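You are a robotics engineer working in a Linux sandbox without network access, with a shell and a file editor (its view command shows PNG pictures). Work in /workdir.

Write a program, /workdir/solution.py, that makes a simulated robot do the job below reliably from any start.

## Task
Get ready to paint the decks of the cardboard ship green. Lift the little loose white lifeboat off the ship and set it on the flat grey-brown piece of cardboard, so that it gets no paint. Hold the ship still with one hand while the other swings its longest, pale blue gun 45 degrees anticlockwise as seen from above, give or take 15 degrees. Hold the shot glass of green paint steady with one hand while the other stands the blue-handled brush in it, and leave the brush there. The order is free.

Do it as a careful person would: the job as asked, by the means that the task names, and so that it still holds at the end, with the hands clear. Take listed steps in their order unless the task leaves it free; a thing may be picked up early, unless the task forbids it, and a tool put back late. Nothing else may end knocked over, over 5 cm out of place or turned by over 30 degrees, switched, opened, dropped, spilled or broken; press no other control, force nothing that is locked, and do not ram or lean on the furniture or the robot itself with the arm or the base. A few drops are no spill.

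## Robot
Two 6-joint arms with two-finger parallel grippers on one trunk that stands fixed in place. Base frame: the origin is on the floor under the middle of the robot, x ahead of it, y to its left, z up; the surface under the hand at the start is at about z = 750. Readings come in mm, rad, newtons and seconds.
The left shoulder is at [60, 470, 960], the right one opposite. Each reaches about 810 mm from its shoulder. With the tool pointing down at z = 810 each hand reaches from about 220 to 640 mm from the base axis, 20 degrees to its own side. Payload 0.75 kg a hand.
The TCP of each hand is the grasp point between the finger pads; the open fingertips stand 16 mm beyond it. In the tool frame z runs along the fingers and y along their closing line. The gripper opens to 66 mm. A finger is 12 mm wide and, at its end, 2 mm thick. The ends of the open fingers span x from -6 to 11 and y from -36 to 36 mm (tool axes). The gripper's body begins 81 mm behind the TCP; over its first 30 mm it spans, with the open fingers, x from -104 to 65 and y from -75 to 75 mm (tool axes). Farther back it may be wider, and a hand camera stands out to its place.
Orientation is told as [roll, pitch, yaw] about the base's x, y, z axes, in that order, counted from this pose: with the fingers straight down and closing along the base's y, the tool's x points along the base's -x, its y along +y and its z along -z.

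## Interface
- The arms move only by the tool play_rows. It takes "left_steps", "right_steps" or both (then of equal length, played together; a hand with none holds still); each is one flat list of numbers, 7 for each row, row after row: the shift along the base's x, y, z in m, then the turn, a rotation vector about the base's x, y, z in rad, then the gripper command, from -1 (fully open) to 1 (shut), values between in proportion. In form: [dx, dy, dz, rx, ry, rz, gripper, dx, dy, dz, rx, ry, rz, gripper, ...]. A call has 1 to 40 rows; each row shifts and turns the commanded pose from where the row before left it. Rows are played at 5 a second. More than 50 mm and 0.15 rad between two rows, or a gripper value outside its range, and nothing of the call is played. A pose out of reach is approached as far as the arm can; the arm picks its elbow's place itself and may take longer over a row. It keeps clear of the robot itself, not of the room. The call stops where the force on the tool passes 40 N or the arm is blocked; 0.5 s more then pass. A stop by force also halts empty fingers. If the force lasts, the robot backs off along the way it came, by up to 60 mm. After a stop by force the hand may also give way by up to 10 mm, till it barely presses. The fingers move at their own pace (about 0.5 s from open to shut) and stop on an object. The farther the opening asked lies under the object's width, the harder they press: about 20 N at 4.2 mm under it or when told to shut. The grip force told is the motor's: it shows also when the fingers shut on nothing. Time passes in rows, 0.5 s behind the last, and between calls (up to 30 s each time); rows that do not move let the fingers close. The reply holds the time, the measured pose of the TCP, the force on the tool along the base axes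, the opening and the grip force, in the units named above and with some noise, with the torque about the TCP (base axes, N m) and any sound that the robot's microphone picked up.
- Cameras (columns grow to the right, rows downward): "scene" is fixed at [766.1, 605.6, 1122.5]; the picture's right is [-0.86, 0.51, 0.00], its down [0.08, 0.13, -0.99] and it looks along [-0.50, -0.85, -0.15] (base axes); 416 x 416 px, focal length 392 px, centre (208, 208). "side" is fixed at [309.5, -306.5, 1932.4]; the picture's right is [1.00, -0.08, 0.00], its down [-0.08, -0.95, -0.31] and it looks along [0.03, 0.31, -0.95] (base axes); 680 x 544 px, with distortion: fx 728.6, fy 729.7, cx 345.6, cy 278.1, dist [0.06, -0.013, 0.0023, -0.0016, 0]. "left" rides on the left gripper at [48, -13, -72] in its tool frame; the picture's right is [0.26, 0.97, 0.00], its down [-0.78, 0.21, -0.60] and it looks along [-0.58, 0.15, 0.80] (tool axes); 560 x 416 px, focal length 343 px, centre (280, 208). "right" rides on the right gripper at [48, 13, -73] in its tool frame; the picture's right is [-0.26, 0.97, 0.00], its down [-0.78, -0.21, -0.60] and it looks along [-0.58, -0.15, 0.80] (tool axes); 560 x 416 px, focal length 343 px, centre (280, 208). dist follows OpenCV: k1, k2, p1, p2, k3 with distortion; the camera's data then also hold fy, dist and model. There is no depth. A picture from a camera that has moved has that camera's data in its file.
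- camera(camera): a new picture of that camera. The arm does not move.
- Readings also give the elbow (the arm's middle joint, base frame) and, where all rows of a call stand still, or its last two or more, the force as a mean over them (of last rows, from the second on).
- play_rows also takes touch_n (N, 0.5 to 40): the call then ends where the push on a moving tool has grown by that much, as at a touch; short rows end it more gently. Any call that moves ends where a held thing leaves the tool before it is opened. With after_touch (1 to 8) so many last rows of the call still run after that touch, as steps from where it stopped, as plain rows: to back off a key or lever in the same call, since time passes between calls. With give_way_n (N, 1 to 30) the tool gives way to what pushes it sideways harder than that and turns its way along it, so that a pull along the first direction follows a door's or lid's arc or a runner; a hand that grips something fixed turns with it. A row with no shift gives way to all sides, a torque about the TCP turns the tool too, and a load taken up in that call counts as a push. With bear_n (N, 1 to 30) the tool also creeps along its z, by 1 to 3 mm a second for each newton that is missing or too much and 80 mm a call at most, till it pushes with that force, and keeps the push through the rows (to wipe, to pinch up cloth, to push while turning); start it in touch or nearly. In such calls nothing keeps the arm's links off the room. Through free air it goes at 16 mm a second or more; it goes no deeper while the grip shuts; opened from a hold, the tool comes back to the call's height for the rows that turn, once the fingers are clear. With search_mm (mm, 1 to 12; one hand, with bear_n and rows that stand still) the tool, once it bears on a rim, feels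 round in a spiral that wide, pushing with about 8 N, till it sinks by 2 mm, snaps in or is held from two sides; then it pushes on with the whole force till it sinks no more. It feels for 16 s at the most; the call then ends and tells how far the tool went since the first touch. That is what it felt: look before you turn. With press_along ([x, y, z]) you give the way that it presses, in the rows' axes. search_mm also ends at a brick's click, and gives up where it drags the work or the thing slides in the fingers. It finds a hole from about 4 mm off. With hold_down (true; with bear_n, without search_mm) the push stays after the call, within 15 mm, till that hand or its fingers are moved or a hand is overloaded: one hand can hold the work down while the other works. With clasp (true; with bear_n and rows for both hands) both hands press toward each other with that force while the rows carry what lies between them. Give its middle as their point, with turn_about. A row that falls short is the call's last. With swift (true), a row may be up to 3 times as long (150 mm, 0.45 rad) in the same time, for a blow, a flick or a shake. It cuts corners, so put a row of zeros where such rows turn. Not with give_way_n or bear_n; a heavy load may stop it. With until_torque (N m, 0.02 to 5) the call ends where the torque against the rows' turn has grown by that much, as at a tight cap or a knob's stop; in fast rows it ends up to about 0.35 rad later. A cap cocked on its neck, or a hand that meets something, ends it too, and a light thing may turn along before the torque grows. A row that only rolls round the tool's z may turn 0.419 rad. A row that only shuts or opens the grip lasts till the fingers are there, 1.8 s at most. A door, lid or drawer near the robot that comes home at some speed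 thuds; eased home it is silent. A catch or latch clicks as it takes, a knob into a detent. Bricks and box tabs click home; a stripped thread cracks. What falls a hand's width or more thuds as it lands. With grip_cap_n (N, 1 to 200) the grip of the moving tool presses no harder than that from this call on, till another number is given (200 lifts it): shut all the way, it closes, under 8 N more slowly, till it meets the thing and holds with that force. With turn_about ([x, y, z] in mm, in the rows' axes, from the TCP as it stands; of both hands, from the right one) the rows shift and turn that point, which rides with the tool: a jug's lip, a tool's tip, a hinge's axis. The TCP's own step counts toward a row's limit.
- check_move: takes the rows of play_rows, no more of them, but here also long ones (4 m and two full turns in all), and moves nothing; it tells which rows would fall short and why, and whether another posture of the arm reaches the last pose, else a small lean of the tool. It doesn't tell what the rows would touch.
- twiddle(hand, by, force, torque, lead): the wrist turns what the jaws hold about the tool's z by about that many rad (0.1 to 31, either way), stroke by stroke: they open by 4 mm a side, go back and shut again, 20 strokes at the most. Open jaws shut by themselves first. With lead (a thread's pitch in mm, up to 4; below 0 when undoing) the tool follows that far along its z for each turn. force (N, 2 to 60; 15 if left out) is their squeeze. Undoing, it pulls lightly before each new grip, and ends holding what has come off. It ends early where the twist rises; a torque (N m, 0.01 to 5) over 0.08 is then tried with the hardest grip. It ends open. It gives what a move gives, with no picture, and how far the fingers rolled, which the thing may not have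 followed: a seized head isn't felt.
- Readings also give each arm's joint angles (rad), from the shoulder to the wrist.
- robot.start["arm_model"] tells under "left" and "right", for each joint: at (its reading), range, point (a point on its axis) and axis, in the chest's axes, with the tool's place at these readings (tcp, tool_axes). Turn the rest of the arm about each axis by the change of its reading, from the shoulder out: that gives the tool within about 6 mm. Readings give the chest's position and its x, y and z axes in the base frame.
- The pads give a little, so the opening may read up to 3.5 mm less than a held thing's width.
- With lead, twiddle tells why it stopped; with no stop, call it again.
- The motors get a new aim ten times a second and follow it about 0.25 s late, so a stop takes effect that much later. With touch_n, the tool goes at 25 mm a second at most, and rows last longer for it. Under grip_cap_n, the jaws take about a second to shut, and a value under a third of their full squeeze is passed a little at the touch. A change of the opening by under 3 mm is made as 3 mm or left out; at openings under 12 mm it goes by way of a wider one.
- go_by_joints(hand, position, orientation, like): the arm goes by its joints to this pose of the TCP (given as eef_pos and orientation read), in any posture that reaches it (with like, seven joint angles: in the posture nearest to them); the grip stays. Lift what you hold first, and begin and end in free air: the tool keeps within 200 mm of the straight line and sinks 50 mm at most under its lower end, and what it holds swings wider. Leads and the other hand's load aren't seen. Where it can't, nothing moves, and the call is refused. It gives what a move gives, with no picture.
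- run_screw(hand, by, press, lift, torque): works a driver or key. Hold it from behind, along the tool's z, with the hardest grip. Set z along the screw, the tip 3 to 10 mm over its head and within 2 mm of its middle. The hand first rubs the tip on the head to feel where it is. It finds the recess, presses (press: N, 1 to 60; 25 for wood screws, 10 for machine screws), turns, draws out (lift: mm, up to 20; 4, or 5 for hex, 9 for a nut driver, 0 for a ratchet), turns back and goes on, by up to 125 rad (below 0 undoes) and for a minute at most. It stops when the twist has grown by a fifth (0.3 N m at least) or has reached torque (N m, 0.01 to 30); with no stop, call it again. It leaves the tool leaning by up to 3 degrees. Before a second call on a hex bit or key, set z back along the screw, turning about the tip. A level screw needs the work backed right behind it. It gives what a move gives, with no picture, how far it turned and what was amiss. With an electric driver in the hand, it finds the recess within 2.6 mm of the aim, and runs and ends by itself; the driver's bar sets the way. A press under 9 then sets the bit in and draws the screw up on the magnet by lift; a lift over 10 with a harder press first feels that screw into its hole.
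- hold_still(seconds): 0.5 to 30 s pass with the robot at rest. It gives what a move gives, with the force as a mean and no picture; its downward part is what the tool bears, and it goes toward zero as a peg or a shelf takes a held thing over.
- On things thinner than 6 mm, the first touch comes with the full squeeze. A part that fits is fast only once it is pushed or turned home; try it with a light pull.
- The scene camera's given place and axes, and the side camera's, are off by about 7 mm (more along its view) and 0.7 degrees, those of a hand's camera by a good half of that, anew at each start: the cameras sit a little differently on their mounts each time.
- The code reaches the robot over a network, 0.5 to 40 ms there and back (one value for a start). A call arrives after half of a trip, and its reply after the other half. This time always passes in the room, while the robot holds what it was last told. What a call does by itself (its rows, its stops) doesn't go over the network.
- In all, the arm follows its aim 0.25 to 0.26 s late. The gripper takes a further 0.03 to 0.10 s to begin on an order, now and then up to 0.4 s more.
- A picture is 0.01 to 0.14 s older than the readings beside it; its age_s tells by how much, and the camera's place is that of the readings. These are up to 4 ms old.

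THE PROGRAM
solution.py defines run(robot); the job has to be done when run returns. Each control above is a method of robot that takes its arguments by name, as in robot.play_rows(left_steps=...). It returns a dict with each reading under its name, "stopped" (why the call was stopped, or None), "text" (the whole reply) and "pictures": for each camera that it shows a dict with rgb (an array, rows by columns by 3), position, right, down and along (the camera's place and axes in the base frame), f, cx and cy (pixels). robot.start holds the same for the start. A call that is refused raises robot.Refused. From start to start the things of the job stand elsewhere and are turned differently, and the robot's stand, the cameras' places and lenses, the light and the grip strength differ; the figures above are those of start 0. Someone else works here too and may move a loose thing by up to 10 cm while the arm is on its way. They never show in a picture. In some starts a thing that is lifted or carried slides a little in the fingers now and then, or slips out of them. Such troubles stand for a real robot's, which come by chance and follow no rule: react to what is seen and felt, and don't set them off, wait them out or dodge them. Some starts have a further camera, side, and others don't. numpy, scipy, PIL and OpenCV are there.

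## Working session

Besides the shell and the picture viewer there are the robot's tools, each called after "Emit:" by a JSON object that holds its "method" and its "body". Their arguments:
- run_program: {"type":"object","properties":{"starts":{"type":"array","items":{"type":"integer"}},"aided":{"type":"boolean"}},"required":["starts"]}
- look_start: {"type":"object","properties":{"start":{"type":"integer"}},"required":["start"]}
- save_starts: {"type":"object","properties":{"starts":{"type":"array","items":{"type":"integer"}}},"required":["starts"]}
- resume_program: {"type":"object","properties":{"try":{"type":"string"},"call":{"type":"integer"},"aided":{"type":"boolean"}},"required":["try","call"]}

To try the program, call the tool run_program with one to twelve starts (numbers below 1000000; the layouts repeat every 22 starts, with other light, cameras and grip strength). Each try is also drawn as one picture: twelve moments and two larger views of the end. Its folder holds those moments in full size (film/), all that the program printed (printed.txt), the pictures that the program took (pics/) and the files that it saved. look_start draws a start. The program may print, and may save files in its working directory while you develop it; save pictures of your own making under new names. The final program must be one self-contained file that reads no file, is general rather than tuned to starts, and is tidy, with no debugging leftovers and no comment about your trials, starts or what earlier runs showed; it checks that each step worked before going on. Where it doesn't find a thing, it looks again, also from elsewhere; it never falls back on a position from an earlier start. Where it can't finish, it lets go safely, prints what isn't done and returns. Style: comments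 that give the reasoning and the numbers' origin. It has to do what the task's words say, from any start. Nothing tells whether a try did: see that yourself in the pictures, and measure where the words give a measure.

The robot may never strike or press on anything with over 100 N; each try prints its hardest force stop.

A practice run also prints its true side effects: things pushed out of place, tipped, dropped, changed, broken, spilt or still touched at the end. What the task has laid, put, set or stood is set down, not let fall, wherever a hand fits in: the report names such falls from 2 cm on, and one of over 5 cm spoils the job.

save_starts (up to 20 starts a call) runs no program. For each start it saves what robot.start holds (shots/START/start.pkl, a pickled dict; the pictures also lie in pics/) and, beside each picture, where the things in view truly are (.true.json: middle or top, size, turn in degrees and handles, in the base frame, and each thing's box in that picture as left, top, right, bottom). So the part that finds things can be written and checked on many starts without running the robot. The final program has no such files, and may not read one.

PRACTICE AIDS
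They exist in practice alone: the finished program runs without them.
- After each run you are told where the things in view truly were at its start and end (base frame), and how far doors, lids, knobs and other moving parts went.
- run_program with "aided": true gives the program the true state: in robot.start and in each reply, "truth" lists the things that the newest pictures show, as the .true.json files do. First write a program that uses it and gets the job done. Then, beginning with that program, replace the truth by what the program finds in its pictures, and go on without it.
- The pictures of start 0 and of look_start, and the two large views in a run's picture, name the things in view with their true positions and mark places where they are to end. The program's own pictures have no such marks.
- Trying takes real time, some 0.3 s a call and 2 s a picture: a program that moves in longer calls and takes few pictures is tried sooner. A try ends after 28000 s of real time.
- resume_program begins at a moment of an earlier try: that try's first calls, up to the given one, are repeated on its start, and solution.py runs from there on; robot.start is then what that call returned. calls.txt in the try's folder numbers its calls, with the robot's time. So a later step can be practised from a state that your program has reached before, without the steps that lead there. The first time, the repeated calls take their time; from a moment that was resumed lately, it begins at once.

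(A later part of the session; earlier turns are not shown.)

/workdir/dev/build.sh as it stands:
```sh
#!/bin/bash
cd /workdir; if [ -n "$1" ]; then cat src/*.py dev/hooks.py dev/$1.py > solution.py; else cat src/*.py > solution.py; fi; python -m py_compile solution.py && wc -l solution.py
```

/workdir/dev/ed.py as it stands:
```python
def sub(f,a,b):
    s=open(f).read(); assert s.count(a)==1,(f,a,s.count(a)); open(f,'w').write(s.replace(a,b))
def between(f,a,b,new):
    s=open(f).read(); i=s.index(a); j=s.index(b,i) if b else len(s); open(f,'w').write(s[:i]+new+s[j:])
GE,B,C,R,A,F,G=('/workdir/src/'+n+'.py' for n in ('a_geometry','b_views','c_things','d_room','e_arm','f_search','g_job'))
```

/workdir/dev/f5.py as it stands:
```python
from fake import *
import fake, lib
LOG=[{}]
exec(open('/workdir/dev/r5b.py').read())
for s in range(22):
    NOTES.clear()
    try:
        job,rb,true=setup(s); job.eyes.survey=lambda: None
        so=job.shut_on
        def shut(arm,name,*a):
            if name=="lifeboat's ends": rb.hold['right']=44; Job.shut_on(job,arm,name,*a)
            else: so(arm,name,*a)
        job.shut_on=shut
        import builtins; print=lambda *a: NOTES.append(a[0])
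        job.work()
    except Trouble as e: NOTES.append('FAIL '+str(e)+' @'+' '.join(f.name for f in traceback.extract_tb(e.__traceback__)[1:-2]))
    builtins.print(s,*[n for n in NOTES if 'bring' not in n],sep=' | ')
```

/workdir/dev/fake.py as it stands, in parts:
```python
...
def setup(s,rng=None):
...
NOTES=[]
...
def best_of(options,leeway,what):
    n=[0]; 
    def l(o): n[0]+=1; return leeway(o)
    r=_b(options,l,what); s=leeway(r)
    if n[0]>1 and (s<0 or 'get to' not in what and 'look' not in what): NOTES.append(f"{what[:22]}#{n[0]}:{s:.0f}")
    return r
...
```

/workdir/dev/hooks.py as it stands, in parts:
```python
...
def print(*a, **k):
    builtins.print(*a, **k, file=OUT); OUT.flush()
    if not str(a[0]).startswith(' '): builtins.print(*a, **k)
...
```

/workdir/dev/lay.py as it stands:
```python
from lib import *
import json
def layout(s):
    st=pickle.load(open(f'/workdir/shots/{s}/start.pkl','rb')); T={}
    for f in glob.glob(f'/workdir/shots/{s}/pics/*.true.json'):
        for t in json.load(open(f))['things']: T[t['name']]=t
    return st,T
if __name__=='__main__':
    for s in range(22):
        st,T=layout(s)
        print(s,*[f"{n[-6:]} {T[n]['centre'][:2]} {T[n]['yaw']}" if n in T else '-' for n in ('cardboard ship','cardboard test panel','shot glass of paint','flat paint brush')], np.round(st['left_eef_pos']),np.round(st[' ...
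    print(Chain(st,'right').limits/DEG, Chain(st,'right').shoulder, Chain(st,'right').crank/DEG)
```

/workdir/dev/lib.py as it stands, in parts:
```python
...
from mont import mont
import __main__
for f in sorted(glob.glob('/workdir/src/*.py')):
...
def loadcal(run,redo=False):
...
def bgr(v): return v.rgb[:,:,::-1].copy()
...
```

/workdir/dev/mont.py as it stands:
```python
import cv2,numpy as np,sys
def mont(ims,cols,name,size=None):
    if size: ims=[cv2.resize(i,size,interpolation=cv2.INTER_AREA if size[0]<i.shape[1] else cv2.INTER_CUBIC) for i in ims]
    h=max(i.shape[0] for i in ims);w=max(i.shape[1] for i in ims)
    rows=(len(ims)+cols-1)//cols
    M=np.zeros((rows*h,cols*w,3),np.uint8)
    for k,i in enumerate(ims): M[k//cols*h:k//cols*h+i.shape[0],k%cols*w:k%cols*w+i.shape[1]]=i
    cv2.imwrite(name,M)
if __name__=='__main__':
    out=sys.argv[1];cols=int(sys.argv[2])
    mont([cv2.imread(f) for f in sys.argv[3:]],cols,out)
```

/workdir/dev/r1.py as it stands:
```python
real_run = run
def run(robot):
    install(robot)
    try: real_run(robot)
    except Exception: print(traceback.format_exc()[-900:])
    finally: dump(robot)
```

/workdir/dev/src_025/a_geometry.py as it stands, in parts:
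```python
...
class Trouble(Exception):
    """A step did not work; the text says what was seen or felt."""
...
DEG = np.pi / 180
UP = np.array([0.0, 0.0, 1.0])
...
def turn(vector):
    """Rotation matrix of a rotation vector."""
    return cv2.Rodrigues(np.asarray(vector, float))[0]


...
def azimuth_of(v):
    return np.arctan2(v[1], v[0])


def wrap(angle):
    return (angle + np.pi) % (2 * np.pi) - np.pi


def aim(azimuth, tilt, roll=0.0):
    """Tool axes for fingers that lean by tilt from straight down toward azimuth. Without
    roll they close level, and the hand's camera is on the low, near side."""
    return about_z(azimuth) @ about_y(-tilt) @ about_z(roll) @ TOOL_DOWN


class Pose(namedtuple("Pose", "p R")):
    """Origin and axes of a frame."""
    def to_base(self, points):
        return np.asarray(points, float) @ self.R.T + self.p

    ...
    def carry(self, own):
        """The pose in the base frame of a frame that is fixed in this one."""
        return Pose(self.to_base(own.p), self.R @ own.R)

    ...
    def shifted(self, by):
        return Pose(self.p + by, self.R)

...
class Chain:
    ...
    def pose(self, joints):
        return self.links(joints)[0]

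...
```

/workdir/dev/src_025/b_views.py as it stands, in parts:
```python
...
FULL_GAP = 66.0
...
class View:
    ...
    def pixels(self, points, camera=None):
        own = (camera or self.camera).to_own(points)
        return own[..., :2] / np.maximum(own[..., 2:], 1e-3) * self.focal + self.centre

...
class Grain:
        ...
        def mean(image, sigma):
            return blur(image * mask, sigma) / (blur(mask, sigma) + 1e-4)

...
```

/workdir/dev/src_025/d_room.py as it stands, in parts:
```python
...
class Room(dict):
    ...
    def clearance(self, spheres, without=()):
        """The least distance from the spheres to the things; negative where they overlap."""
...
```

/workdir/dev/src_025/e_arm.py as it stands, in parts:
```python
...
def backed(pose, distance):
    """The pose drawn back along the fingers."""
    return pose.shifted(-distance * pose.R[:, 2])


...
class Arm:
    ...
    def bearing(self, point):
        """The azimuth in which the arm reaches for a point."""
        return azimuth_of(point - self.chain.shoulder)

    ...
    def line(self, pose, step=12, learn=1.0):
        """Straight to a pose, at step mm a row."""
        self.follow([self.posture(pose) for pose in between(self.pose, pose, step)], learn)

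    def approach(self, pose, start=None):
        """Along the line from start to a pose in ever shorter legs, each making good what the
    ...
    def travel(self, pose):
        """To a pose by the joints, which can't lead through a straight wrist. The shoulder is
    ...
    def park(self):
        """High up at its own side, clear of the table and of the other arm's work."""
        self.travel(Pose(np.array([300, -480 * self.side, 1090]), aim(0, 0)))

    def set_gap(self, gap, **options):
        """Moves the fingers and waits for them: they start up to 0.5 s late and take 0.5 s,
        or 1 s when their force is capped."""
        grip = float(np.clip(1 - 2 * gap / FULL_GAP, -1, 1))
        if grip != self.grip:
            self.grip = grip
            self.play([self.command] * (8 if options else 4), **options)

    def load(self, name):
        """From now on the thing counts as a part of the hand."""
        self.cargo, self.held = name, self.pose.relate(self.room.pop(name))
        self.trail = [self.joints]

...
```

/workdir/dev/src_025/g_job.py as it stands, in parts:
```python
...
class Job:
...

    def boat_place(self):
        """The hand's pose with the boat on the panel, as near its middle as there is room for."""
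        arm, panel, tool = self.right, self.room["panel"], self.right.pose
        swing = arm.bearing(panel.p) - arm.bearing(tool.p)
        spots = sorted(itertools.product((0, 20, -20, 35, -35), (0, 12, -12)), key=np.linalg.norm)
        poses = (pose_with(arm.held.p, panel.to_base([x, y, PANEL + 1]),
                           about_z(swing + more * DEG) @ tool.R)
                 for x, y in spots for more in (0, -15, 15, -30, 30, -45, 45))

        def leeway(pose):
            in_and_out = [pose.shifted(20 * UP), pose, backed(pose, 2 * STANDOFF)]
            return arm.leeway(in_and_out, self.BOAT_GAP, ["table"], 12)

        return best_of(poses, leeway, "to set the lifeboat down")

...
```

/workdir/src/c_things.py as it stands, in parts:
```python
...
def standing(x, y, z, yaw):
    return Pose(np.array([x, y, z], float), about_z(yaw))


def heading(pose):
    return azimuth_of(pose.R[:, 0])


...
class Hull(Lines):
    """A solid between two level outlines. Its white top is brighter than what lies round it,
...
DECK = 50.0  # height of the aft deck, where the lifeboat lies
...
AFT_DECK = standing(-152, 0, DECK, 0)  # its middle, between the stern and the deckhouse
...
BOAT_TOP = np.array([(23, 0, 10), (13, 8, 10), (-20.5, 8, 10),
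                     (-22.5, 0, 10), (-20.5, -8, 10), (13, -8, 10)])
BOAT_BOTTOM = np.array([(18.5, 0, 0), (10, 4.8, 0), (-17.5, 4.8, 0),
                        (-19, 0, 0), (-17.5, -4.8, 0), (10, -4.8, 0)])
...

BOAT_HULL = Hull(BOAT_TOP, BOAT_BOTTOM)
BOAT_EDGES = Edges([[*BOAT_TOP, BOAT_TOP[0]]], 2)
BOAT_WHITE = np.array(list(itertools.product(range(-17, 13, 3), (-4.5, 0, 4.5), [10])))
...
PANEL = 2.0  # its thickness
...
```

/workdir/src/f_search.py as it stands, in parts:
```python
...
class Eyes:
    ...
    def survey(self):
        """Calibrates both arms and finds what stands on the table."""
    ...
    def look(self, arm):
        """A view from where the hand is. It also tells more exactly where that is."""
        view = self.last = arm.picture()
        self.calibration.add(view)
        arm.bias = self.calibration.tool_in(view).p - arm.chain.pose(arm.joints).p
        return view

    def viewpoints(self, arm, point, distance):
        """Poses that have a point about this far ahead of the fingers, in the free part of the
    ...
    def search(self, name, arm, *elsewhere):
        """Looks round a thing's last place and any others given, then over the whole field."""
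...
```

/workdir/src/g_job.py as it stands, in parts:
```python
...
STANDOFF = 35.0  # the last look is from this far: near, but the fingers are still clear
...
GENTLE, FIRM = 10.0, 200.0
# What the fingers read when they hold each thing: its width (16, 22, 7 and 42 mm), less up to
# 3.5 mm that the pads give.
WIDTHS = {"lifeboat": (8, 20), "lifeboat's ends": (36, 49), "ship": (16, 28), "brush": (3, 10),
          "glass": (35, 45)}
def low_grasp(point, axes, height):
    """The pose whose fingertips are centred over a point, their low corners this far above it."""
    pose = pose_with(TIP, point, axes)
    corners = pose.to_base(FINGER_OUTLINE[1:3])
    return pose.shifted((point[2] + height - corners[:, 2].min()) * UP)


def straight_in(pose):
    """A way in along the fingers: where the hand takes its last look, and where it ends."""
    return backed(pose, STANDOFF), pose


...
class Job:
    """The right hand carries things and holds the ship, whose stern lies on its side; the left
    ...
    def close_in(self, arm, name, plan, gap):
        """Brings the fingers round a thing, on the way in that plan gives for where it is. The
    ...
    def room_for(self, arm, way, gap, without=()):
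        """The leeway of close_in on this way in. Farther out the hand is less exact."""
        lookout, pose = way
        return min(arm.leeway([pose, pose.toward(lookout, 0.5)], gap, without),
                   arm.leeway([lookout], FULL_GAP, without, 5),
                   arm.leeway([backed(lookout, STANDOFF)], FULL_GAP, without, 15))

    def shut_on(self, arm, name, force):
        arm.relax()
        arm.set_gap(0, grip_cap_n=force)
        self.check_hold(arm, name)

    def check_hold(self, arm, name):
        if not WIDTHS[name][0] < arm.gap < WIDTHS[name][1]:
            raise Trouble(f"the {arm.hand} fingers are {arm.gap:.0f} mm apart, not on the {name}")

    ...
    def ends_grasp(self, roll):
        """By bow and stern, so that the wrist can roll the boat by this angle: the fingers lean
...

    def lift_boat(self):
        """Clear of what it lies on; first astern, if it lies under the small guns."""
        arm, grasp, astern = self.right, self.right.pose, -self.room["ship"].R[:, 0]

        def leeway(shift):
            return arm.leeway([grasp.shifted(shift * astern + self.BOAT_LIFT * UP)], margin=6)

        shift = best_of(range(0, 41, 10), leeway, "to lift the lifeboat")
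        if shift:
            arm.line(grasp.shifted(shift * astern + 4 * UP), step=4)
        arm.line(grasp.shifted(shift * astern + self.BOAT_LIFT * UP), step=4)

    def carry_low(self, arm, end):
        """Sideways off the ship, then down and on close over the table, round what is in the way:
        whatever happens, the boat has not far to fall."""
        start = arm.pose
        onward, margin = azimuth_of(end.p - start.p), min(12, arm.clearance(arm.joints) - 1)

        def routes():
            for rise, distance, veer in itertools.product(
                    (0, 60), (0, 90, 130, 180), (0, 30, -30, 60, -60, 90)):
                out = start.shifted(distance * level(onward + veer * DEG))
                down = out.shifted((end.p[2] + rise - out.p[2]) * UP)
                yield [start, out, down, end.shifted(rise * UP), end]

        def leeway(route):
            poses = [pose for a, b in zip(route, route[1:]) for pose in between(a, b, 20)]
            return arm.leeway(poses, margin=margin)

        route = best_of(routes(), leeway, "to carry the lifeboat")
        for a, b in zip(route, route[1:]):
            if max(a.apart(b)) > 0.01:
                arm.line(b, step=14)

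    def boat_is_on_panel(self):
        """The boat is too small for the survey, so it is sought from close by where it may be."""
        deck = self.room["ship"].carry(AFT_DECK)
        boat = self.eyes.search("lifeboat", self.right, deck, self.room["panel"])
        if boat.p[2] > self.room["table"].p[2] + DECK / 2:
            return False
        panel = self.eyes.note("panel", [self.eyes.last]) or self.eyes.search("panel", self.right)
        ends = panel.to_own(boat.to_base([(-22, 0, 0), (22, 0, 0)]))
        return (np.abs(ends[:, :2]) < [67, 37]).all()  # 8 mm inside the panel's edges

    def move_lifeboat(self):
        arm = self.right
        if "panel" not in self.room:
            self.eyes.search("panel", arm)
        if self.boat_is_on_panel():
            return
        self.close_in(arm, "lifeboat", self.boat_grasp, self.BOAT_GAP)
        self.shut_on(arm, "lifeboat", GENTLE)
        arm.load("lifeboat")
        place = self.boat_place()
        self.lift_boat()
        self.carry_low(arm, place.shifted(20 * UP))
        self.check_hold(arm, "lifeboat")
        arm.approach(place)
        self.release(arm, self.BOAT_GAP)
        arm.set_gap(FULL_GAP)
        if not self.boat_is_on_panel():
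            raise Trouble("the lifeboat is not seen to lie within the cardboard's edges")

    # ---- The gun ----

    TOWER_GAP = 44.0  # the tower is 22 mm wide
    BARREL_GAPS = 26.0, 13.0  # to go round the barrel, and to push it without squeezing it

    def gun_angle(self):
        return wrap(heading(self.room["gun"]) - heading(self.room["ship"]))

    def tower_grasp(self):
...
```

```bash
cd /workdir; cp dev/src_025/*.py src/; cat > /tmp/e1.py <<'EOF'
import sys; sys.path.insert(0,'/workdir/dev')
from ed import *
sub(C,'''BOAT_HULL = Hull(BOAT_TOP, BOAT_BOTTOM)
''','''BOAT_CORNERS = np.r_[BOAT_TOP, BOAT_BOTTOM]


def under(points):
    """The place on the ground under the middle of a thing that lies with these corners."""
    return np.array([*(points.min(0) + points.max(0))[:2] / 2, points[:, 2].min()])


def lying(roll):
    """The boat's own frame, rolled about its length, in a frame that stands under it."""
    axes = turn([roll, 0, 0])
    return Pose(-under(BOAT_CORNERS @ axes.T), axes)


def upright(boat):
    return boat.R[2, 2] > 0.9


BOAT_HULL = Hull(BOAT_TOP, BOAT_BOTTOM)
''')
sub(G,'''# What the fingers read when they hold each thing: its width (16, 22, 7 and 42 mm), less up to
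# 3.5 mm that the pads give.
WIDTHS = {"lifeboat": (8, 20), "ship": (16, 28), "brush": (3, 10), "glass": (35, 45)}''',
'''# What the fingers read when they hold each thing: its width (16, 38 to 45, 22, 7 and 42 mm),
# less up to 3.5 mm that the pads give.
WIDTHS = {"lifeboat": (8, 20), "lifeboat's ends": (34, 49), "ship": (16, 28), "brush": (3, 10),
          "glass": (35, 45)}''')
between(G,'    def boat_place(self):','    def lift_boat(self):','''    def ends_grasp(self):
        """By bow and stern, which stand out most near the boat's top. The fingers come from the
        top's side as far as there is room: so much less remains for the wrist to roll it."""
        arm, boat = self.right, self.room["lifeboat"]
        point = np.r_[boat.to_base([0, 0, 7])[:2], under(boat.to_base(BOAT_CORNERS))[2]]
        leans = [aim(heading(boat) + side * DEG, tilt * DEG)
                 for side in (90, -90) for tilt in (-30, -15, 0, 15, 30)]
        leans.sort(key=lambda axes: tuple(np.round(boat.R[:, 2] @ axes, 2)[::-2]))
        return best_of((straight_in(low_grasp(point, axes, 0.8)) for axes in leans),
                       lambda way: self.room_for(arm, way, FULL_GAP), "to right the lifeboat")

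    def boat_place(self, gap):
        """The hand's pose with the boat on the panel, as near its middle as there is room for, and
        as near upright as the hand can lean before its bracket or camera nears the table."""
        arm, panel, tool = self.right, self.room["panel"], self.right.pose
        azimuth = azimuth_of(tool.R[:, 1]) - 90 * DEG + arm.bearing(panel.p) - arm.bearing(tool.p)
        tilt = np.clip(np.arctan2(*-arm.held.R[::2, 2]), -40 * DEG, 48 * DEG)
        spots = sorted(itertools.product((0, 20, -20, 35, -35), (0, 12, -12)), key=np.linalg.norm)

        def poses():
            for turns in ((0, -15, 15, -30, 30, -45, 45), range(60, 301, 15)):
                for spot, more in itertools.product(spots, turns):
                    axes = aim(azimuth + more * DEG, tilt)
                    foot = under(arm.held.to_base(BOAT_CORNERS) @ axes.T)
                    yield Pose(panel.to_base([*spot, PANEL + 1]) - foot, axes)

        def leeway(pose):
            in_and_out = [pose.shifted(20 * UP), pose, backed(pose, 2 * STANDOFF)]
            return arm.leeway(in_and_out, gap, ["table"], 12)

        return best_of(poses(), leeway, "to set the lifeboat down")

''')
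between(G,'    def move_lifeboat(self):','    # ---- The gun ----','''    def carry_boat(self, grasp, part, gap, carry):
        arm = self.right
        self.close_in(arm, "lifeboat", grasp, gap)
        self.shut_on(arm, part, GENTLE)
        arm.load("lifeboat")
        place = self.boat_place(gap)
        self.lift_boat()
        carry(place.shifted(20 * UP))
        self.check_hold(arm, part)
        arm.approach(place)
        self.release(arm, gap)
        arm.set_gap(FULL_GAP)

    def move_lifeboat(self):
        """A boat that has slipped out of the fingers may have tipped over. Rolled back by over 31
        degrees from its side, or 60 from its top, it settles on the next face by its own weight."""
        if "panel" not in self.room:
            self.eyes.search("panel", self.right)
        if self.boat_is_on_panel():
            return
        if upright(self.room["lifeboat"]):
            self.carry_boat(self.boat_grasp, "lifeboat", self.BOAT_GAP, self.carry_low)
        else:
            self.carry_boat(self.ends_grasp, "lifeboat's ends", FULL_GAP, self.right.travel)
        if not self.boat_is_on_panel():
            raise Trouble("the lifeboat is not seen to lie upright within the cardboard's edges")

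''')
sub(G,'def carry_low(self, arm, end):','def carry_low(self, end):')
sub(G,'''        start = arm.pose
        onward,''','''        arm, start = self.right, self.right.pose
        onward,''')
sub(G,'''        if boat.p[2] > self.room["table"].p[2] + DECK / 2:
''','''        if boat.p[2] > self.room["table"].p[2] + DECK / 2 or not upright(boat):
''')
EOF
python /tmp/e1.py
cat > dev/f7.py <<'EOF'
# tipped boats anywhere: does the program get them upright on the panel (kinematics only)?
from fake import *
import fake, lib, collections
SIDE=np.arctan2(10,3.2)
def settle(boat,z):
    roll=np.arctan2(boat.R[2,1],boat.R[2,2]); a=abs(roll)/DEG
    r=0 if a<36 else np.sign(roll)*SIDE if a<115 else np.pi
    u=under(boat.to_base(BOAT_CORNERS)); return standing(u[0],u[1],z,heading(boat)).carry(lying(r)),round(a)
C=collections.Counter()
for s in range(int(sys.argv[1]),int(sys.argv[2])):
    NOTES.clear(); rng=np.random.default_rng(s); job,rb,true=setup(s%22); room=job.room
    where=['panel','table','deck'][s%3]; roll=rng.choice([SIDE,-SIDE,np.pi])
    if where=='panel': p=room['panel'].to_base([rng.uniform(-50,50),rng.uniform(-25,25),2]); yaw=rng.uniform(0,6.28)
    elif where=='deck': p=room['ship'].to_base([rng.uniform(-180,-130),rng.uniform(-12,12),50]); yaw=heading(room['ship'])+rng.uniform(-30,30)*DEG
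    else:
        while True:
            a,b=room['panel'].p,room['ship'].to_base(AFT_DECK.p); p=a+rng.uniform(0.15,0.9)*(b-a)+rng.uniform(-30,30,3); p[2]=750; yaw=rng.uniform(0,6.28)
            if room.clearance(np.array([[*p,0]])+[0,0,5,0],['table'])>25: break
    state=[standing(*p,yaw).carry(lying(roll))]; room['lifeboat']=state[0]
    job.eyes.finders['lifeboat']=lambda *a: state[0]
    def shut(arm,name,*a): rb.hold['right']=44 if 'ends' in name else 14; Job.shut_on(job,arm,name,*a)
    job.shut_on=shut; hist=[round(abs(roll)/DEG)]
    def release(arm,gap):
        if arm.cargo: state[0],a=settle(arm.pose.carry(arm.held),752); hist.append(a)
        Job.release(job,arm,gap)
    job.release=release
    ok=False
    for k in range(4):
        try: job.move_lifeboat(); ok=True; break
        except Trouble as e:
            if 'upright' not in str(e): hist.append(str(e)); break
    C[where,ok]+=1
    if not ok or len(hist)>3 or len(sys.argv)>3: print(s,where,ok,hist,'%.0fs'%rb.t)
print(C)
EOF
cd dev; nproc; for k in 0 1 2; do python -W ignore f7.py $((k*44)) $((k*44+44)) > /tmp/f7_$k.txt 2>&1 & done; wait; cat /tmp/f7_?.txt | cut -c1-200
```

```text
2
0 panel False [180, 'there is no room to right the lifeboat'] 73s
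2 deck True [180, 125, 102, 9] 187s
4 table True [180, 125, 102, 24] 190s
5 deck False [180, 'there is no room to right the lifeboat'] 70s
7 table False [180, 110, 39, 39, 39] 236s
8 deck False [180, 'there is no room to right the lifeboat'] 71s
11 deck False [72, 'there is no room to right the lifeboat'] 70s
13 table False [180, 117, 102, 39, 39] 229s
17 deck True [180, 125, 102, 24] 187s
20 deck True [180, 125, 102, 24] 197s
22 table True [180, 102, 39, 32] 196s
23 deck False [72, 'there is no room to right the lifeboat'] 71s
29 deck False [180, 125, 102, 39, 39] 228s
32 deck True [180, 125, 102, 0] 192s
34 table False [72, 'there is no room to right the lifeboat'] 73s
39 panel True [180, 125, 102, 24] 187s
41 deck False [72, 'there is no room to right the lifeboat'] 71s
Counter({('panel', True): 14, ('table', True): 12, ('deck', True): 8, ('deck', False): 6, ('table', False): 3, ('panel', False): 1})
47 deck False [72, 'there is no room to right the lifeboat'] 70s
50 deck False [180, 102, 39, 39, 39] 219s
52 table True [180, 117, 102, 0] 194s
53 deck False [180, 102, 47, 39, 39] 224s
59 deck False [180, 'there is no room to right the lifeboat'] 71s
60 panel False [72, 'there is no room to right the lifeboat'] 70s
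62 deck False [72, 'there is no room to right the lifeboat'] 70s
68 deck False [72, 'there is no room to right the lifeboat'] 71s
73 table False [180, 102, 39, 39, 39] 224s
74 deck False [72, 'there is no room to right the lifeboat'] 71s
85 table False [180, 102, 39, 39, 39] 219s
86 deck True [180, 125, 102, 24] 209s
Counter({('panel', True): 14, ('table', True): 12, ('deck', True): 8, ('deck', False): 7, ('table', False): 2, ('panel', False): 1})
89 deck False [180, 'there is no room to right the lifeboat'] 71s
95 deck False [72, 'there is no room to right the lifeboat'] 70s
98 deck False [72, 'there is no room to right the lifeboat'] 72s
104 deck False [180, 'there is no room to right the lifeboat'] 70s
107 deck False [72, 'there is no room to right the lifeboat'] 71s
110 deck False [72, 'there is no room to right the lifeboat'] 72s
119 deck False [72, 'there is no room to right the lifeboat'] 70s
122 deck True [180, 117, 102, 9] 190s
124 table True [180, 117, 102, 0] 191s
128 deck True [180, 132, 102, 0] 187s
129 panel False [72, 'there is no room to right the lifeboat'] 73s
130 table True [180, 117, 102, 24] 207s
131 deck False [72, 'there is no room to right the lifeboat'] 73s
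Counter({('table', True): 15, ('panel', True): 13, ('deck', False): 8, ('deck', True): 7, ('panel', False): 1})
```

```bash
cd /workdir; python - <<'EOF'
import sys; sys.path.insert(0,'/workdir/dev')
from ed import *
sub(G,'for tilt in (-30, -15, 0, 15, 30)]','for tilt in range(-30, 31, 6)]')
EOF
cd dev; for k in 0 1; do python -W ignore f7.py $((k*66)) $((k*66+66)) > /tmp/f7_$k.txt 2>&1 & done; wait; cat /tmp/f7_[01].txt | grep -v 'deck False\|True' | cut -c1-200; grep -h Counter /tmp/f7_[01].txt
cat > r5b.py <<'EOF'
# ---- tip the boat on purpose and take pictures of it ----
import random
SIDE = np.arctan2(10, 3.2)
def settle(self, z):
    boat = self.room['lifeboat']; roll = np.arctan2(boat.R[2, 1], boat.R[2, 2]); a = abs(roll) / DEG
    r = 0 if a < 41 else np.sign(roll) * SIDE if a < 120 else np.pi
    u = under(boat.to_base(BOAT_CORNERS)); print('released at roll', round(roll / DEG))
    # rolling on its low edge
    low = BOAT_CORNERS[[1, 5, 7, 11]]; low = low[boat.to_base(low)[:, 2].argmin()]
    new = standing(u[0], u[1], z, heading(boat)).carry(lying(r))
    self.room['lifeboat'] = new.shifted((boat.to_base(low) - new.to_base(low)) * [1, 1, 0])
def roll_over(self, where):
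    """Rolls the boat farther from upright, by dead reckoning, and sets it down at a place."""
    arm = self.right; boat = self.room['lifeboat']
    point = np.r_[boat.to_base([0, 0, 7])[:2], under(boat.to_base(BOAT_CORNERS))[2]]
    opts = [(side, tilt) for side in (90, -90) for tilt in range(-30, 31, 6)]; random.shuffle(opts)
    def final(o, T): return abs(wrap(np.arctan2(boat.R[2, 1], boat.R[2, 2]) + np.sign(o[0]) * (T - o[1]) * DEG)) / DEG
    want = 72 if upright(boat) else 150
    opts = sorted(((o, T) for o in opts for T in (48, -40)), key=lambda x: abs(final(*x) - want))
    way = lambda x: straight_in(low_grasp(point, aim(heading(boat) + x[0][0] * DEG, x[0][1] * DEG), 0.8))
    best = best_of(opts, lambda x: self.room_for(arm, way(x), FULL_GAP), 'to tip')
    lookout, pose = way(best); print('tip', best, round(final(*best)))
    arm.set_gap(FULL_GAP); arm.travel(backed(lookout, STANDOFF)); arm.line(lookout, step=6)
    self.eyes.look(arm); LOG[-1]['boat'] = tuple(boat)
    arm.approach(pose, lookout)
    self.shut_on(arm, "lifeboat's ends", GENTLE)
    arm.load('lifeboat')
    clip = np.clip; panel = self.room['panel']; self.room['panel'] = where
    np.clip = lambda a, lo, hi: best[1] * DEG if np.isscalar(lo) and abs(lo + 40 * DEG) < 1e-9 else clip(a, lo, hi)
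    try: place = self.boat_place(FULL_GAP)
    finally: np.clip = clip; self.room['panel'] = panel
    self.lift_boat(); arm.travel(place.shifted(20 * UP))
    self.check_hold(arm, "lifeboat's ends")
    arm.approach(place); self.eyes.look(arm)
    self.release(arm, FULL_GAP); settle(self, where.p[2] + PANEL)
def right_blind(self):
    note = self.eyes.note
    def blind(name, views, *a):
        LOG[-1]['boat'] = tuple(self.room['lifeboat']); return self.room['lifeboat']
    self.eyes.note = blind
    try: self.carry_boat(self.ends_grasp, "lifeboat's ends", FULL_GAP, self.right.travel)
    finally: self.eyes.note = note
    settle(self, self.room['panel'].p[2] + PANEL)
def pictures(self):
    arm = self.right
    for pose in self.eyes.viewpoints(arm, self.room['lifeboat'].p, 140):
        arm.travel(pose); self.eyes.look(arm); LOG[-1]['boat'] = tuple(self.room['lifeboat'])
def free_spot(self):
    for _ in range(500):
        p, q = self.room['panel'].p, self.room['ship'].to_base(AFT_DECK.p)
        s = p + random.uniform(0.2, 0.9) * (q - p) + np.array([random.uniform(-80, 80), random.uniform(-80, 80), 0]); s[2] = self.eyes.calibration.table - PANEL
        if self.room.clearance(np.array([[*s, 0]]) + [0, 0, 20, 0], ['table']) > 60 and np.linalg.norm(s - p) > 115: return standing(*s, 0)
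    return self.room['panel']
def work(self):
    self.eyes.survey()
    self.move_lifeboat()
    spots = [self.room['panel'], free_spot(self)]; random.shuffle(spots)
    for spot in spots:
        roll_over(self, spot); pictures(self)
    for _ in range(3):
        if upright(self.room['lifeboat']): break
        right_blind(self); pictures(self)
    self.right.park()
    return []
Job.work = work
EOF
cat r1.py r5b.py > r5.py; sed -i 's/print=lambda \*a: NOTES.append(a\[0\])/print=lambda *a: NOTES.append(" ".join(map(str,a)))/; s/if .bring. not in n/if not n.startswith("to ")/' f5.py; python -W ignore f5.py 2>&1 | cut -c1-300
```

```text
0 panel False [180, 'there is no room to right the lifeboat'] 73s
7 table False [180, 110, 44, 36, 36] 234s
13 table False [180, 116, 102, 38, 38] 240s
34 table False [72, 'there is no room to right the lifeboat'] 73s
60 panel False [72, 'there is no room to right the lifeboat'] 70s
85 table False [180, 102, 38, 38, 38] 239s
129 panel False [72, 'there is no room to right the lifeboat'] 73s
Counter({('panel', True): 20, ('table', True): 19, ('deck', True): 14, ('deck', False): 8, ('table', False): 3, ('panel', False): 2})
Counter({('panel', True): 21, ('table', True): 21, ('deck', True): 13, ('deck', False): 9, ('table', False): 1, ('panel', False): 1})
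0 | tip ((-90, 6), -40) 46 | released at roll 46 | tip ((90, -24), 48) 144 | released at roll 144 | released at roll 102 | released at roll 24
1 | tip ((-90, -24), 48) 72 | released at roll -72 | tip ((-90, -30), 48) 150 | released at roll -150 | released at roll -102 | released at roll 0
2 | tip ((-90, -24), 48) 72 | released at roll -72 | tip ((-90, -30), 48) 150 | released at roll -150 | released at roll -102 | released at roll -6
3 | tip ((90, 6), -40) 46 | released at roll -46 | tip ((-90, -30), 48) 150 | released at roll -150 | released at roll -102 | released at roll -26
4 | tip ((90, -6), 48) 54 | released at roll 54 | tip ((90, -6), 48) 126 | released at roll 126 | released at roll -102 | released at roll -20
5 | tip ((90, -24), 48) 72 | released at roll 72 | tip ((90, -18), 48) 138 | released at roll 138 | released at roll -102 | released at roll 0
6 | tip ((-90, 6), -40) 46 | released at roll 46 | tip ((90, 6), 48) 114 | released at roll 114 | released at roll 0
7 | FAIL there is no room to tip @work roll_over
8 | tip ((90, -24), 48) 72 | released at roll 72 | tip ((90, -30), 48) 150 | released at roll 150 | released at roll -102 | released at roll 0
9 | FAIL there is no room to tip @work roll_over
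10 | tip ((-90, -24), 48) 72 | released at roll -72 | tip ((-90, -30), 48) 150 | released at roll -150 | released at roll -102 | released at roll 0
11 | tip ((-90, -24), 48) 72 | released at roll -72 | tip ((-90, -30), 48) 150 | released at roll -150 | released at roll -102 | released at roll 0
12 | tip ((-90, -24), 48) 72 | released at roll -72 | tip ((-90, -18), 48) 138 | released at roll -138 | released at roll -102 | released at roll -6
13 | tip ((-90, -6), 48) 54 | released at roll -54 | tip ((90, -12), -40) 100 | released at roll -100 | released at roll 0
14 | tip ((90, -24), 48) 72 | released at roll 72 | tip ((90, -30), 48) 150 | released at roll 150 | released at roll -102 | released at roll 0
15 | tip ((-90, -24), 48) 72 | released at roll -72 | tip ((-90, -30), 48) 150 | released at roll -150 | released at roll -102 | released at roll 0
16 | tip ((90, -24), 48) 72 | released at roll 72 | tip ((90, -18), 48) 138 | released at roll 138 | released at roll 102 | released at roll 0
17 | tip ((-90, -24), 48) 72 | released at roll -72 | tip ((-90, -24), 48) 144 | released at roll -144 | released at roll -102 | released at roll -24
18 | tip ((90, -24), 48) 72 | released at roll 72 | tip ((90, -30), 48) 150 | released at roll 150 | released at roll -102 | released at roll 0
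19 | FAIL there is no room to tip @work roll_over
20 | tip ((-90, -24), 48) 72 | released at roll -72 | tip ((-90, -6), 48) 126 | released at roll -126 | released at roll 110 | released at roll 18
21 | tip ((-90, -24), 48) 72 | released at roll -72 | tip ((-90, -18), 48) 138 | released at roll -138 | released at roll -102 | released at roll 0
```

```bash
cd /workdir; dev/build.sh r5
```

```text
1935 solution.py
```

Emit:
{"method": "run_program", "body": {"starts": [103,105,106,111], "aided": true}}

```text
start 103: the program ran to its end; ended at 385 s after 249 calls; force stops 0; side effects: none; picture: runs/029_start103/film.png
truly, at the start (base frame, mm): lifeboat middle [570.0, -118.0, 806.0], turned -90.0 degrees; cardboard test panel middle [273.0, -124.0, 751.0], turned -81.0 degrees; cardboard ship middle [585.0, 34.0, 843.0], turned -96.0 degrees; gun turret middle [593.0, 121.0, 849.0], turned to 0.0 degrees (shut 0.0, open 70.0); shot glass of paint middle [375.0, 48.0, 775.0], turned 33.0 degrees; flat paint brush middle [463.0, -129.0, 754.0], turned 91.0 degrees; red flag middle [584.0, 12.0, 938.0], turned -96.0 degrees
truly, at the end (base frame, mm): lifeboat middle [274.0, -124.0, 757.0], turned 6.0 degrees; cardboard test panel middle [279.0, -124.0, 751.0], turned -81.0 degrees; cardboard ship middle [585.0, 34.0, 843.0], turned -96.0 degrees; gun turret middle [593.0, 121.0, 849.0], turned to 0.0 degrees (shut 0.0, open 70.0); shot glass of paint middle [375.0, 48.0, 775.0], turned 33.0 degrees; flat paint brush middle [463.0, -129.0, 754.0], turned 91.0 degrees; round paint brush middle [465.0, -496.0, 753.0], turned 88.0 degrees; red paint pot cap middle [560.0, -515.0, 798.0], turned -90.0 degrees; empty shot glass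 middle [540.0, -425.0, 775.0], turned -90.0 degrees; red paint pot middle [560.0, -515.0, 775.0], turned -90.0 degrees; sponge middle [505.0, -325.0, 766.0]
truly, parts that move: gun turret turns from 0 (shut) to 70 (open) degrees: 0 at the start, 0 to 0 on the way, 0 at the end
tip ((-90, -24), 48) 72
released at roll -72
tip ((-90, -30), 48) 150
released at roll -150
released at roll 102
released at roll 0
All steps are done and checked.

start 105: the program ran to its end; ended at 222 s after 145 calls; force stops 0; side effects: test panel is still touched; lifeboat doesn't lie flat; picture: runs/029_start105/film.png
truly, at the start (base frame, mm): lifeboat middle [570.0, -118.0, 806.0], turned -90.0 degrees; cardboard test panel middle [258.0, 78.0, 751.0], turned 65.0 degrees; cardboard ship middle [585.0, 34.0, 843.0], turned -96.0 degrees; gun turret middle [593.0, 121.0, 849.0], turned to 0.0 degrees (shut 0.0, open 70.0); shot glass of paint middle [398.0, 113.0, 775.0], turned -75.0 degrees; flat paint brush middle [444.0, -147.0, 754.0], turned 76.0 degrees; red flag middle [584.0, 12.0, 938.0], turned -96.0 degrees; dryer switch middle [565.0, -716.0, 800.0], slid to -0.0 (shut 0.0, open 22.0); red paint pot cap middle [560.0, -515.0, 798.0], turned -90.0 degrees; round paint brush middle [465.0, -496.0, 753.0], turned 88.0 degrees; hair dryer middle [586.0, -673.0, 778.0], turned -90.0 degrees; red paint pot middle [560.0, -515.0, 775.0], turned -90.0 degrees
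truly, at the end (base frame, mm): lifeboat middle [235.0, 56.0, 759.0], turned -167.0 degrees; cardboard test panel middle [255.0, 79.0, 751.0], turned 65.0 degrees; cardboard ship middle [585.0, 34.0, 843.0], turned -96.0 degrees; gun turret middle [593.0, 121.0, 849.0], turned to -0.0 degrees (shut 0.0, open 70.0); shot glass of paint middle [398.0, 113.0, 775.0], turned -75.0 degrees; flat paint brush middle [444.0, -147.0, 754.0], turned 76.0 degrees
truly, parts that move: gun turret turns from 0 (shut) to 70 (open) degrees: 0 at the start, 0 to 0 on the way, -0 at the end; dryer switch slides from 0 (shut) to 22 (open) mm: -0 at the start, -0 to -0 on the way, -0 at the end; lamp arm turns from 0 (shut) to 35 (open) degrees: 0 at the start, 0 to 0 on the way, 0 at the end
tip ((90, -6), 48) 54
released at roll 54
tip ((90, 0), 48) 120
all last):
  File "solution.py", line 1868, in run
    try: real_run(robot)
         ~~~~~~~~^^^^^^^
  File "solution.py", line 1805, in run
    undone = Job(robot).work()
  File "solution.py", line 1929, in work
    roll_over(self, spot); pictures(self)
    ~~~~~~~~~^^^^^^^^^^^^
  File "solution.py", line 1896, in roll_over
    self.shut_on(arm, "lifeboat's ends", GENTLE)
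    ~~~~~~~~~~~~^^^^^^^^^^^^^^^^^^^^^^^^^^^^^^^^
  File "solution.py", line 1451, in shut_on
    self.check_hold(arm, name)
    ~~~~~~~~~~~~~~~^^^^^^^^^^^
  File "solution.py", line 1860, in ch2
    print(' hold', name, arm.gap); ch(self, arm, name)
                                   ~~^^^^^^^^^^^^^^^^^
  File "solution.py", line 1455, in check_hold
    raise Trouble(f"the {arm.hand} fingers are {arm.gap:.0f} mm apart, not on the {name}")
<run_path>.Trouble: the right fingers are 0 mm apart, not on the lifeboat's ends

start 106: the program ran to its end; ended at 220 s after 144 calls; force stops 0; side effects: test panel is still touched; lifeboat doesn't lie flat; picture: runs/029_start106/film.png
truly, at the start (base frame, mm): lifeboat middle [520.0, -168.0, 806.0], turned -90.0 degrees; cardboard test panel middle [279.0, -201.0, 751.0], turned 27.0 degrees; cardboard ship middle [535.0, -16.0, 843.0], turned -96.0 degrees; gun turret middle [543.0, 71.0, 849.0], turned to 0.0 degrees (shut 0.0, open 70.0); shot glass of paint middle [352.0, 37.0, 775.0], turned -4.0 degrees; flat paint brush middle [410.0, -163.0, 754.0], turned 83.0 degrees; red flag middle [534.0, -38.0, 938.0], turned -96.0 degrees; sponge middle [455.0, -375.0, 766.0]
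truly, at the end (base frame, mm): lifeboat middle [279.0, -213.0, 758.0], turned 43.0 degrees; cardboard test panel middle [286.0, -199.0, 751.0], turned 27.0 degrees; cardboard ship middle [535.0, -16.0, 843.0], turned -95.0 degrees; gun turret middle [543.0, 71.0, 849.0], turned to -0.0 degrees (shut 0.0, open 70.0); shot glass of paint middle [352.0, 37.0, 775.0], turned -4.0 degrees; flat paint brush middle [410.0, -163.0, 754.0], turned 83.0 degrees; sponge middle [455.0, -375.0, 766.0]; red flag middle [534.0, -38.0, 938.0], turned -95.0 degrees; empty shot glass middle [490.0, -475.0, 775.0], turned -90.0 degrees; round paint brush middle [415.0, -546.0, 753.0], turned 88.0 degrees; rinse jar middle [590.0, -410.0, 792.0], turned -90.0 degrees; red paint pot middle [510.0, -565.0, 775.0], turned -90.0 degrees; red paint pot cap middle [510.0, -565.0, 798.0], turned -90.0 degrees
truly, parts that move: gun turret turns from 0 (shut) to 70 (open) degrees: 0 at the start, 0 to 0 on the way, -0 at the end
tip ((-90, -24), 48) 72
released at roll -72
tip ((-90, -30), 48) 150

start 111: the program ran to its end; ended at 244 s after 155 calls; force stops 0; side effects: lifeboat doesn't lie flat; picture: runs/029_start111/film.png
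truly, at the start (base frame, mm): lifeboat middle [570.0, -168.0, 806.0], turned -90.0 degrees; cardboard test panel middle [295.0, -187.0, 751.0], turned -91.0 degrees; cardboard ship middle [585.0, -16.0, 843.0], turned -96.0 degrees; gun turret middle [593.0, 71.0, 849.0], turned to 0.0 degrees (shut 0.0, open 70.0); shot glass of paint middle [409.0, 24.0, 775.0], turned -75.0 degrees; flat paint brush middle [429.0, -181.0, 754.0], turned 87.0 degrees; red flag middle [584.0, -38.0, 938.0], turned -96.0 degrees; sponge middle [505.0, -375.0, 766.0]
truly, at the end (base frame, mm): lifeboat middle [273.0, -173.0, 759.0], turned -90.0 degrees; cardboard test panel middle [294.0, -187.0, 751.0], turned -91.0 degrees; cardboard ship middle [585.0, -16.0, 843.0], turned -95.0 degrees; gun turret middle [593.0, 71.0, 849.0], turned to 0.2 degrees (shut 0.0, open 70.0); shot glass of paint middle [409.0, 24.0, 775.0], turned -75.0 degrees; flat paint brush middle [429.0, -181.0, 754.0], turned 87.0 degrees; sponge middle [505.0, -375.0, 766.0]; empty shot glass middle [540.0, -475.0, 775.0], turned -90.0 degrees; round paint brush middle [465.0, -546.0, 753.0], turned 88.0 degrees; rinse jar middle [640.0, -410.0, 792.0], turned -90.0 degrees
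truly, parts that move: gun turret turns from 0 (shut) to 70 (open) degrees: 0 at the start, 0 to 0.2 on the way, 0.2 at the end; lamp arm turns from 0 (shut) to 35 (open) degrees: 0 at the start, 0 to 0 on the way, 0 at the end
tip ((-90, -24), 48) 72
released at roll -72
tip ((-90, -30), 48) 150
line 1868, in run
    try: real_run(robot)
         ~~~~~~~~^^^^^^^
  File "solution.py", line 1805, in run
    undone = Job(robot).work()
  File "solution.py", line 1929, in work
    roll_over(self, spot); pictures(self)
    ~~~~~~~~~^^^^^^^^^^^^
  File "solution.py", line 1902, in roll_over
    self.lift_boat(); arm.travel(place.shifted(20 * UP))
                      ~~~~~~~~~~^^^^^^^^^^^^^^^^^^^^^^^^
  File "solution.py", line 1100, in travel
    self.follow(leg)
    ~~~~~~~~~~~^^^^^
  File "solution.py", line 1051, in follow
    self.play(commands + commands[-1:])
    ~~~~~~~~~^^^^^^^^^^^^^^^^^^^^^^^^^^
  File "solution.py", line 1037, in play
    raise Trouble(f"the {self.hand} arm was stopped: {reply['stopped'] or 'out of reach'}")
<run_path>.Trouble: the right arm was stopped: stopped in row 8 (right hand): the held thing left the tool; the commanded pose is now the measured one
```

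```bash
cd /workdir; for s in 103 105 106 111; do echo == $s; grep -v '^ [0-9]' runs/029_start$s/dev.txt | head -24 | cut -c1-140; done
cat > dev/g1.py <<'EOF'
from lib import *
def draw(v,boat,col=(0,0,255)):
    im=cv2.resize(bgr(v),None,fx=2,fy=2,interpolation=cv2.INTER_CUBIC)
    u=v.pixels(boat.to_base(BOAT_CORNERS))*2+0.5
    for p in u: cv2.circle(im,tuple(int(x) for x in p),2,col,-1)
    c=u.mean(0); M=np.float32([[1,0,160-c[0]],[0,1,130-c[1]]])
    return cv2.warpAffine(im,M,(320,260))
if __name__=='__main__':
    ims=[]
    for run in sys.argv[1:]:
        cal,V,D=loadcal(run)
        for k,(v,e) in enumerate(zip(V,D['log'])):
            if 'boat' in e:
                im=draw(v,Pose(*e['boat'])); cv2.putText(im,f'{run[-3:]}:{k}',(2,14),0,.5,(0,255,255)); ims.append(im)
    mont(ims,6,'/tmp/m.png')
EOF
cd dev; python -W ignore g1.py 029_start{103,105,106,111}
```

```text
== 103
 approach right [-0.2  0.9  0.6] bias [ 0.  0. -0.] legs 1.1 2.6 2.6 1.1 1.1
 hold lifeboat 15.3
 hold lifeboat 15.1
 approach right [ 1.2 -0.2  0.6] bias [ 0.  0. -0.] legs 2.3 3.6 1.3 1.3 1.3
tip ((-90, -24), 48) 72
 approach right [-0.3  0.4  0.4] bias [ 0.2 -0.  -0. ] legs 1.6 1.3 0.4 0.6 0.6
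 hold lifeboat's ends 44.8
 hold lifeboat's ends 44.8
 approach right [0.1 1.3 0.4] bias [ 0.2 -0.  -0. ] legs 2.9 3.9 1.5 1.4 1.4
released at roll -72
tip ((-90, -30), 48) 150
 approach right [0.1 0.8 0.1] bias [ 0.  -0.3 -0.3] legs 1.8 1.8 0.9 0.8 0.8
 hold lifeboat's ends 44.7
 hold lifeboat's ends 44.7
 approach right [-0.7  0.3 -0.2] bias [ 0.  -0.3 -0.3] legs 3.5 3.2 1.1 0.8 0.8
released at roll -150
 approach right [-0.1 -0.5 -0.2] bias [-0.1 -0.3  0.2] legs 3.0 0.8 1.6 0.5 0.5
 hold lifeboat's ends 42.1
 hold lifeboat's ends 42.0
 approach right [ 0.   0.2 -0. ] bias [-0.1 -0.3  0.2] legs 3.0 3.2 2.7 0.3 0.3
released at roll 102
 approach right [-0.6 -0.3  0.4] bias [-0.1 -0.2 -0.3] legs 0.6 1.0 0.5 0.8 0.8
 hold lifeboat's ends 44.7
 hold lifeboat's ends 44.7
== 105
 approach right [-0.9 -1.  -0.2] bias [0. 0. 0.] legs 2.0 1.0 2.7 1.4 1.4
 hold lifeboat 15.0
 hold lifeboat 15.0
 approach right [ 0.5  0.9 -1. ] bias [0. 0. 0.] legs 1.2 0.8 3.0 1.4 1.4
tip ((90, -6), 48) 54
 approach right [ 0.2 -0.8 -0.2] bias [-0.  0.  0.] legs 2.1 1.9 2.0 0.9 0.9
 hold lifeboat's ends 44.8
 hold lifeboat's ends 44.1
 approach right [0.5 0.4 1.2] bias [-0.  0.  0.] legs 3.5 1.2 0.7 1.3 1.3
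released at roll 54
tip ((90, 0), 48) 120
 approach right [-0.6 -0.2  0.7] bias [-0.3  0.3  0.4] legs 3.6 1.0 1.4 2.9 2.9
 hold lifeboat's ends 0.0
all last):
  File "solution.py", line 1868, in run
    try: real_run(robot)
         ~~~~~~~~^^^^^^^
  File "solution.py", line 1805, in run
    undone = Job(robot).work()
  File "solution.py", line 1929, in work
    roll_over(self, spot); pictures(self)
    ~~~~~~~~~^^^^^^^^^^^^
  File "solution.py", line 1896, in roll_over
    self.shut_on(arm, "lifeboat's ends", GENTLE)
== 106
 approach right [-0.8  0.5  0.1] bias [ 0.3 -0.1  0.3] legs 0.5 3.0 1.6 1.0 1.0
 hold lifeboat 15.1
 hold lifeboat 15.1
 approach right [ 0.1 -0.7 -0.5] bias [ 0.3 -0.1  0.3] legs 1.7 1.8 2.7 1.9 1.9
tip ((-90, -24), 48) 72
 approach right [-0.1  1.   1. ] bias [-0.   0.   0.1] legs 0.6 1.3 0.6 1.5 1.5
 hold lifeboat's ends 44.8
 hold lifeboat's ends 44.8
 approach right [0.1 0.8 1.2] bias [-0.   0.   0.1] legs 2.9 1.5 0.8 1.4 1.4
released at roll -72
tip ((-90, -30), 48) 150
 approach right [-0.1  0.5  1. ] bias [-0.  -0.4  0. ] legs 0.8 0.8 0.7 1.1 1.1
  File "solution.py", line 1805, in run
    undone = Job(robot).work()
  File "solution.py", line 1929, in work
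    roll_over(self, spot); pictures(self)
    ~~~~~~~~~^^^^^^^^^^^^
  File "solution.py", line 1896, in roll_over
    self.shut_on(arm, "lifeboat's ends", GENTLE)
    ~~~~~~~~~~~~^^^^^^^^^^^^^^^^^^^^^^^^^^^^^^^^
  File "solution.py", line 1450, in shut_on
    arm.set_gap(0, grip_cap_n=force)
    ~~~~~~~~~~~^^^^^^^^^^^^^^^^^^^^^
  File "solution.py", line 1112, in set_gap
== 111
 approach right [ 0.2  0.4 -0.4] bias [-0.2 -0.3 -0.1] legs 1.2 1.4 1.3 0.6 0.6
 hold lifeboat 15.4
 hold lifeboat 15.0
 approach right [ 0.  -1.1 -0.5] bias [-0.2 -0.3 -0.1] legs 4.1 2.3 2.4 1.2 1.2
tip ((-90, -24), 48) 72
 approach right [ 0.1 -0.3  0.1] bias [ 0.1 -0.2 -0.1] legs 2.1 0.8 1.0 0.3 0.3
 hold lifeboat's ends 44.8
 hold lifeboat's ends 44.8
 approach right [-0.4 -0.3  0.4] bias [ 0.1 -0.2 -0.1] legs 2.3 3.4 1.0 3.7 3.7
released at roll -72
tip ((-90, -30), 48) 150
 approach right [ 0.1 -0.1  0.2] bias [ 0. -0.  0.] legs 2.3 1.5 1.0 0.3 0.3
 hold lifeboat's ends 44.8
line 1868, in run
    try: real_run(robot)
         ~~~~~~~~^^^^^^^
  File "solution.py", line 1805, in run
    undone = Job(robot).work()
  File "solution.py", line 1929, in work
    roll_over(self, spot); pictures(self)
    ~~~~~~~~~^^^^^^^^^^^^
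  File "solution.py", line 1902, in roll_over
    self.lift_boat(); arm.travel(place.shifted(20 * UP))
                      ~~~~~~~~~~^^^^^^^^^^^^^^^^^^^^^^^^
```

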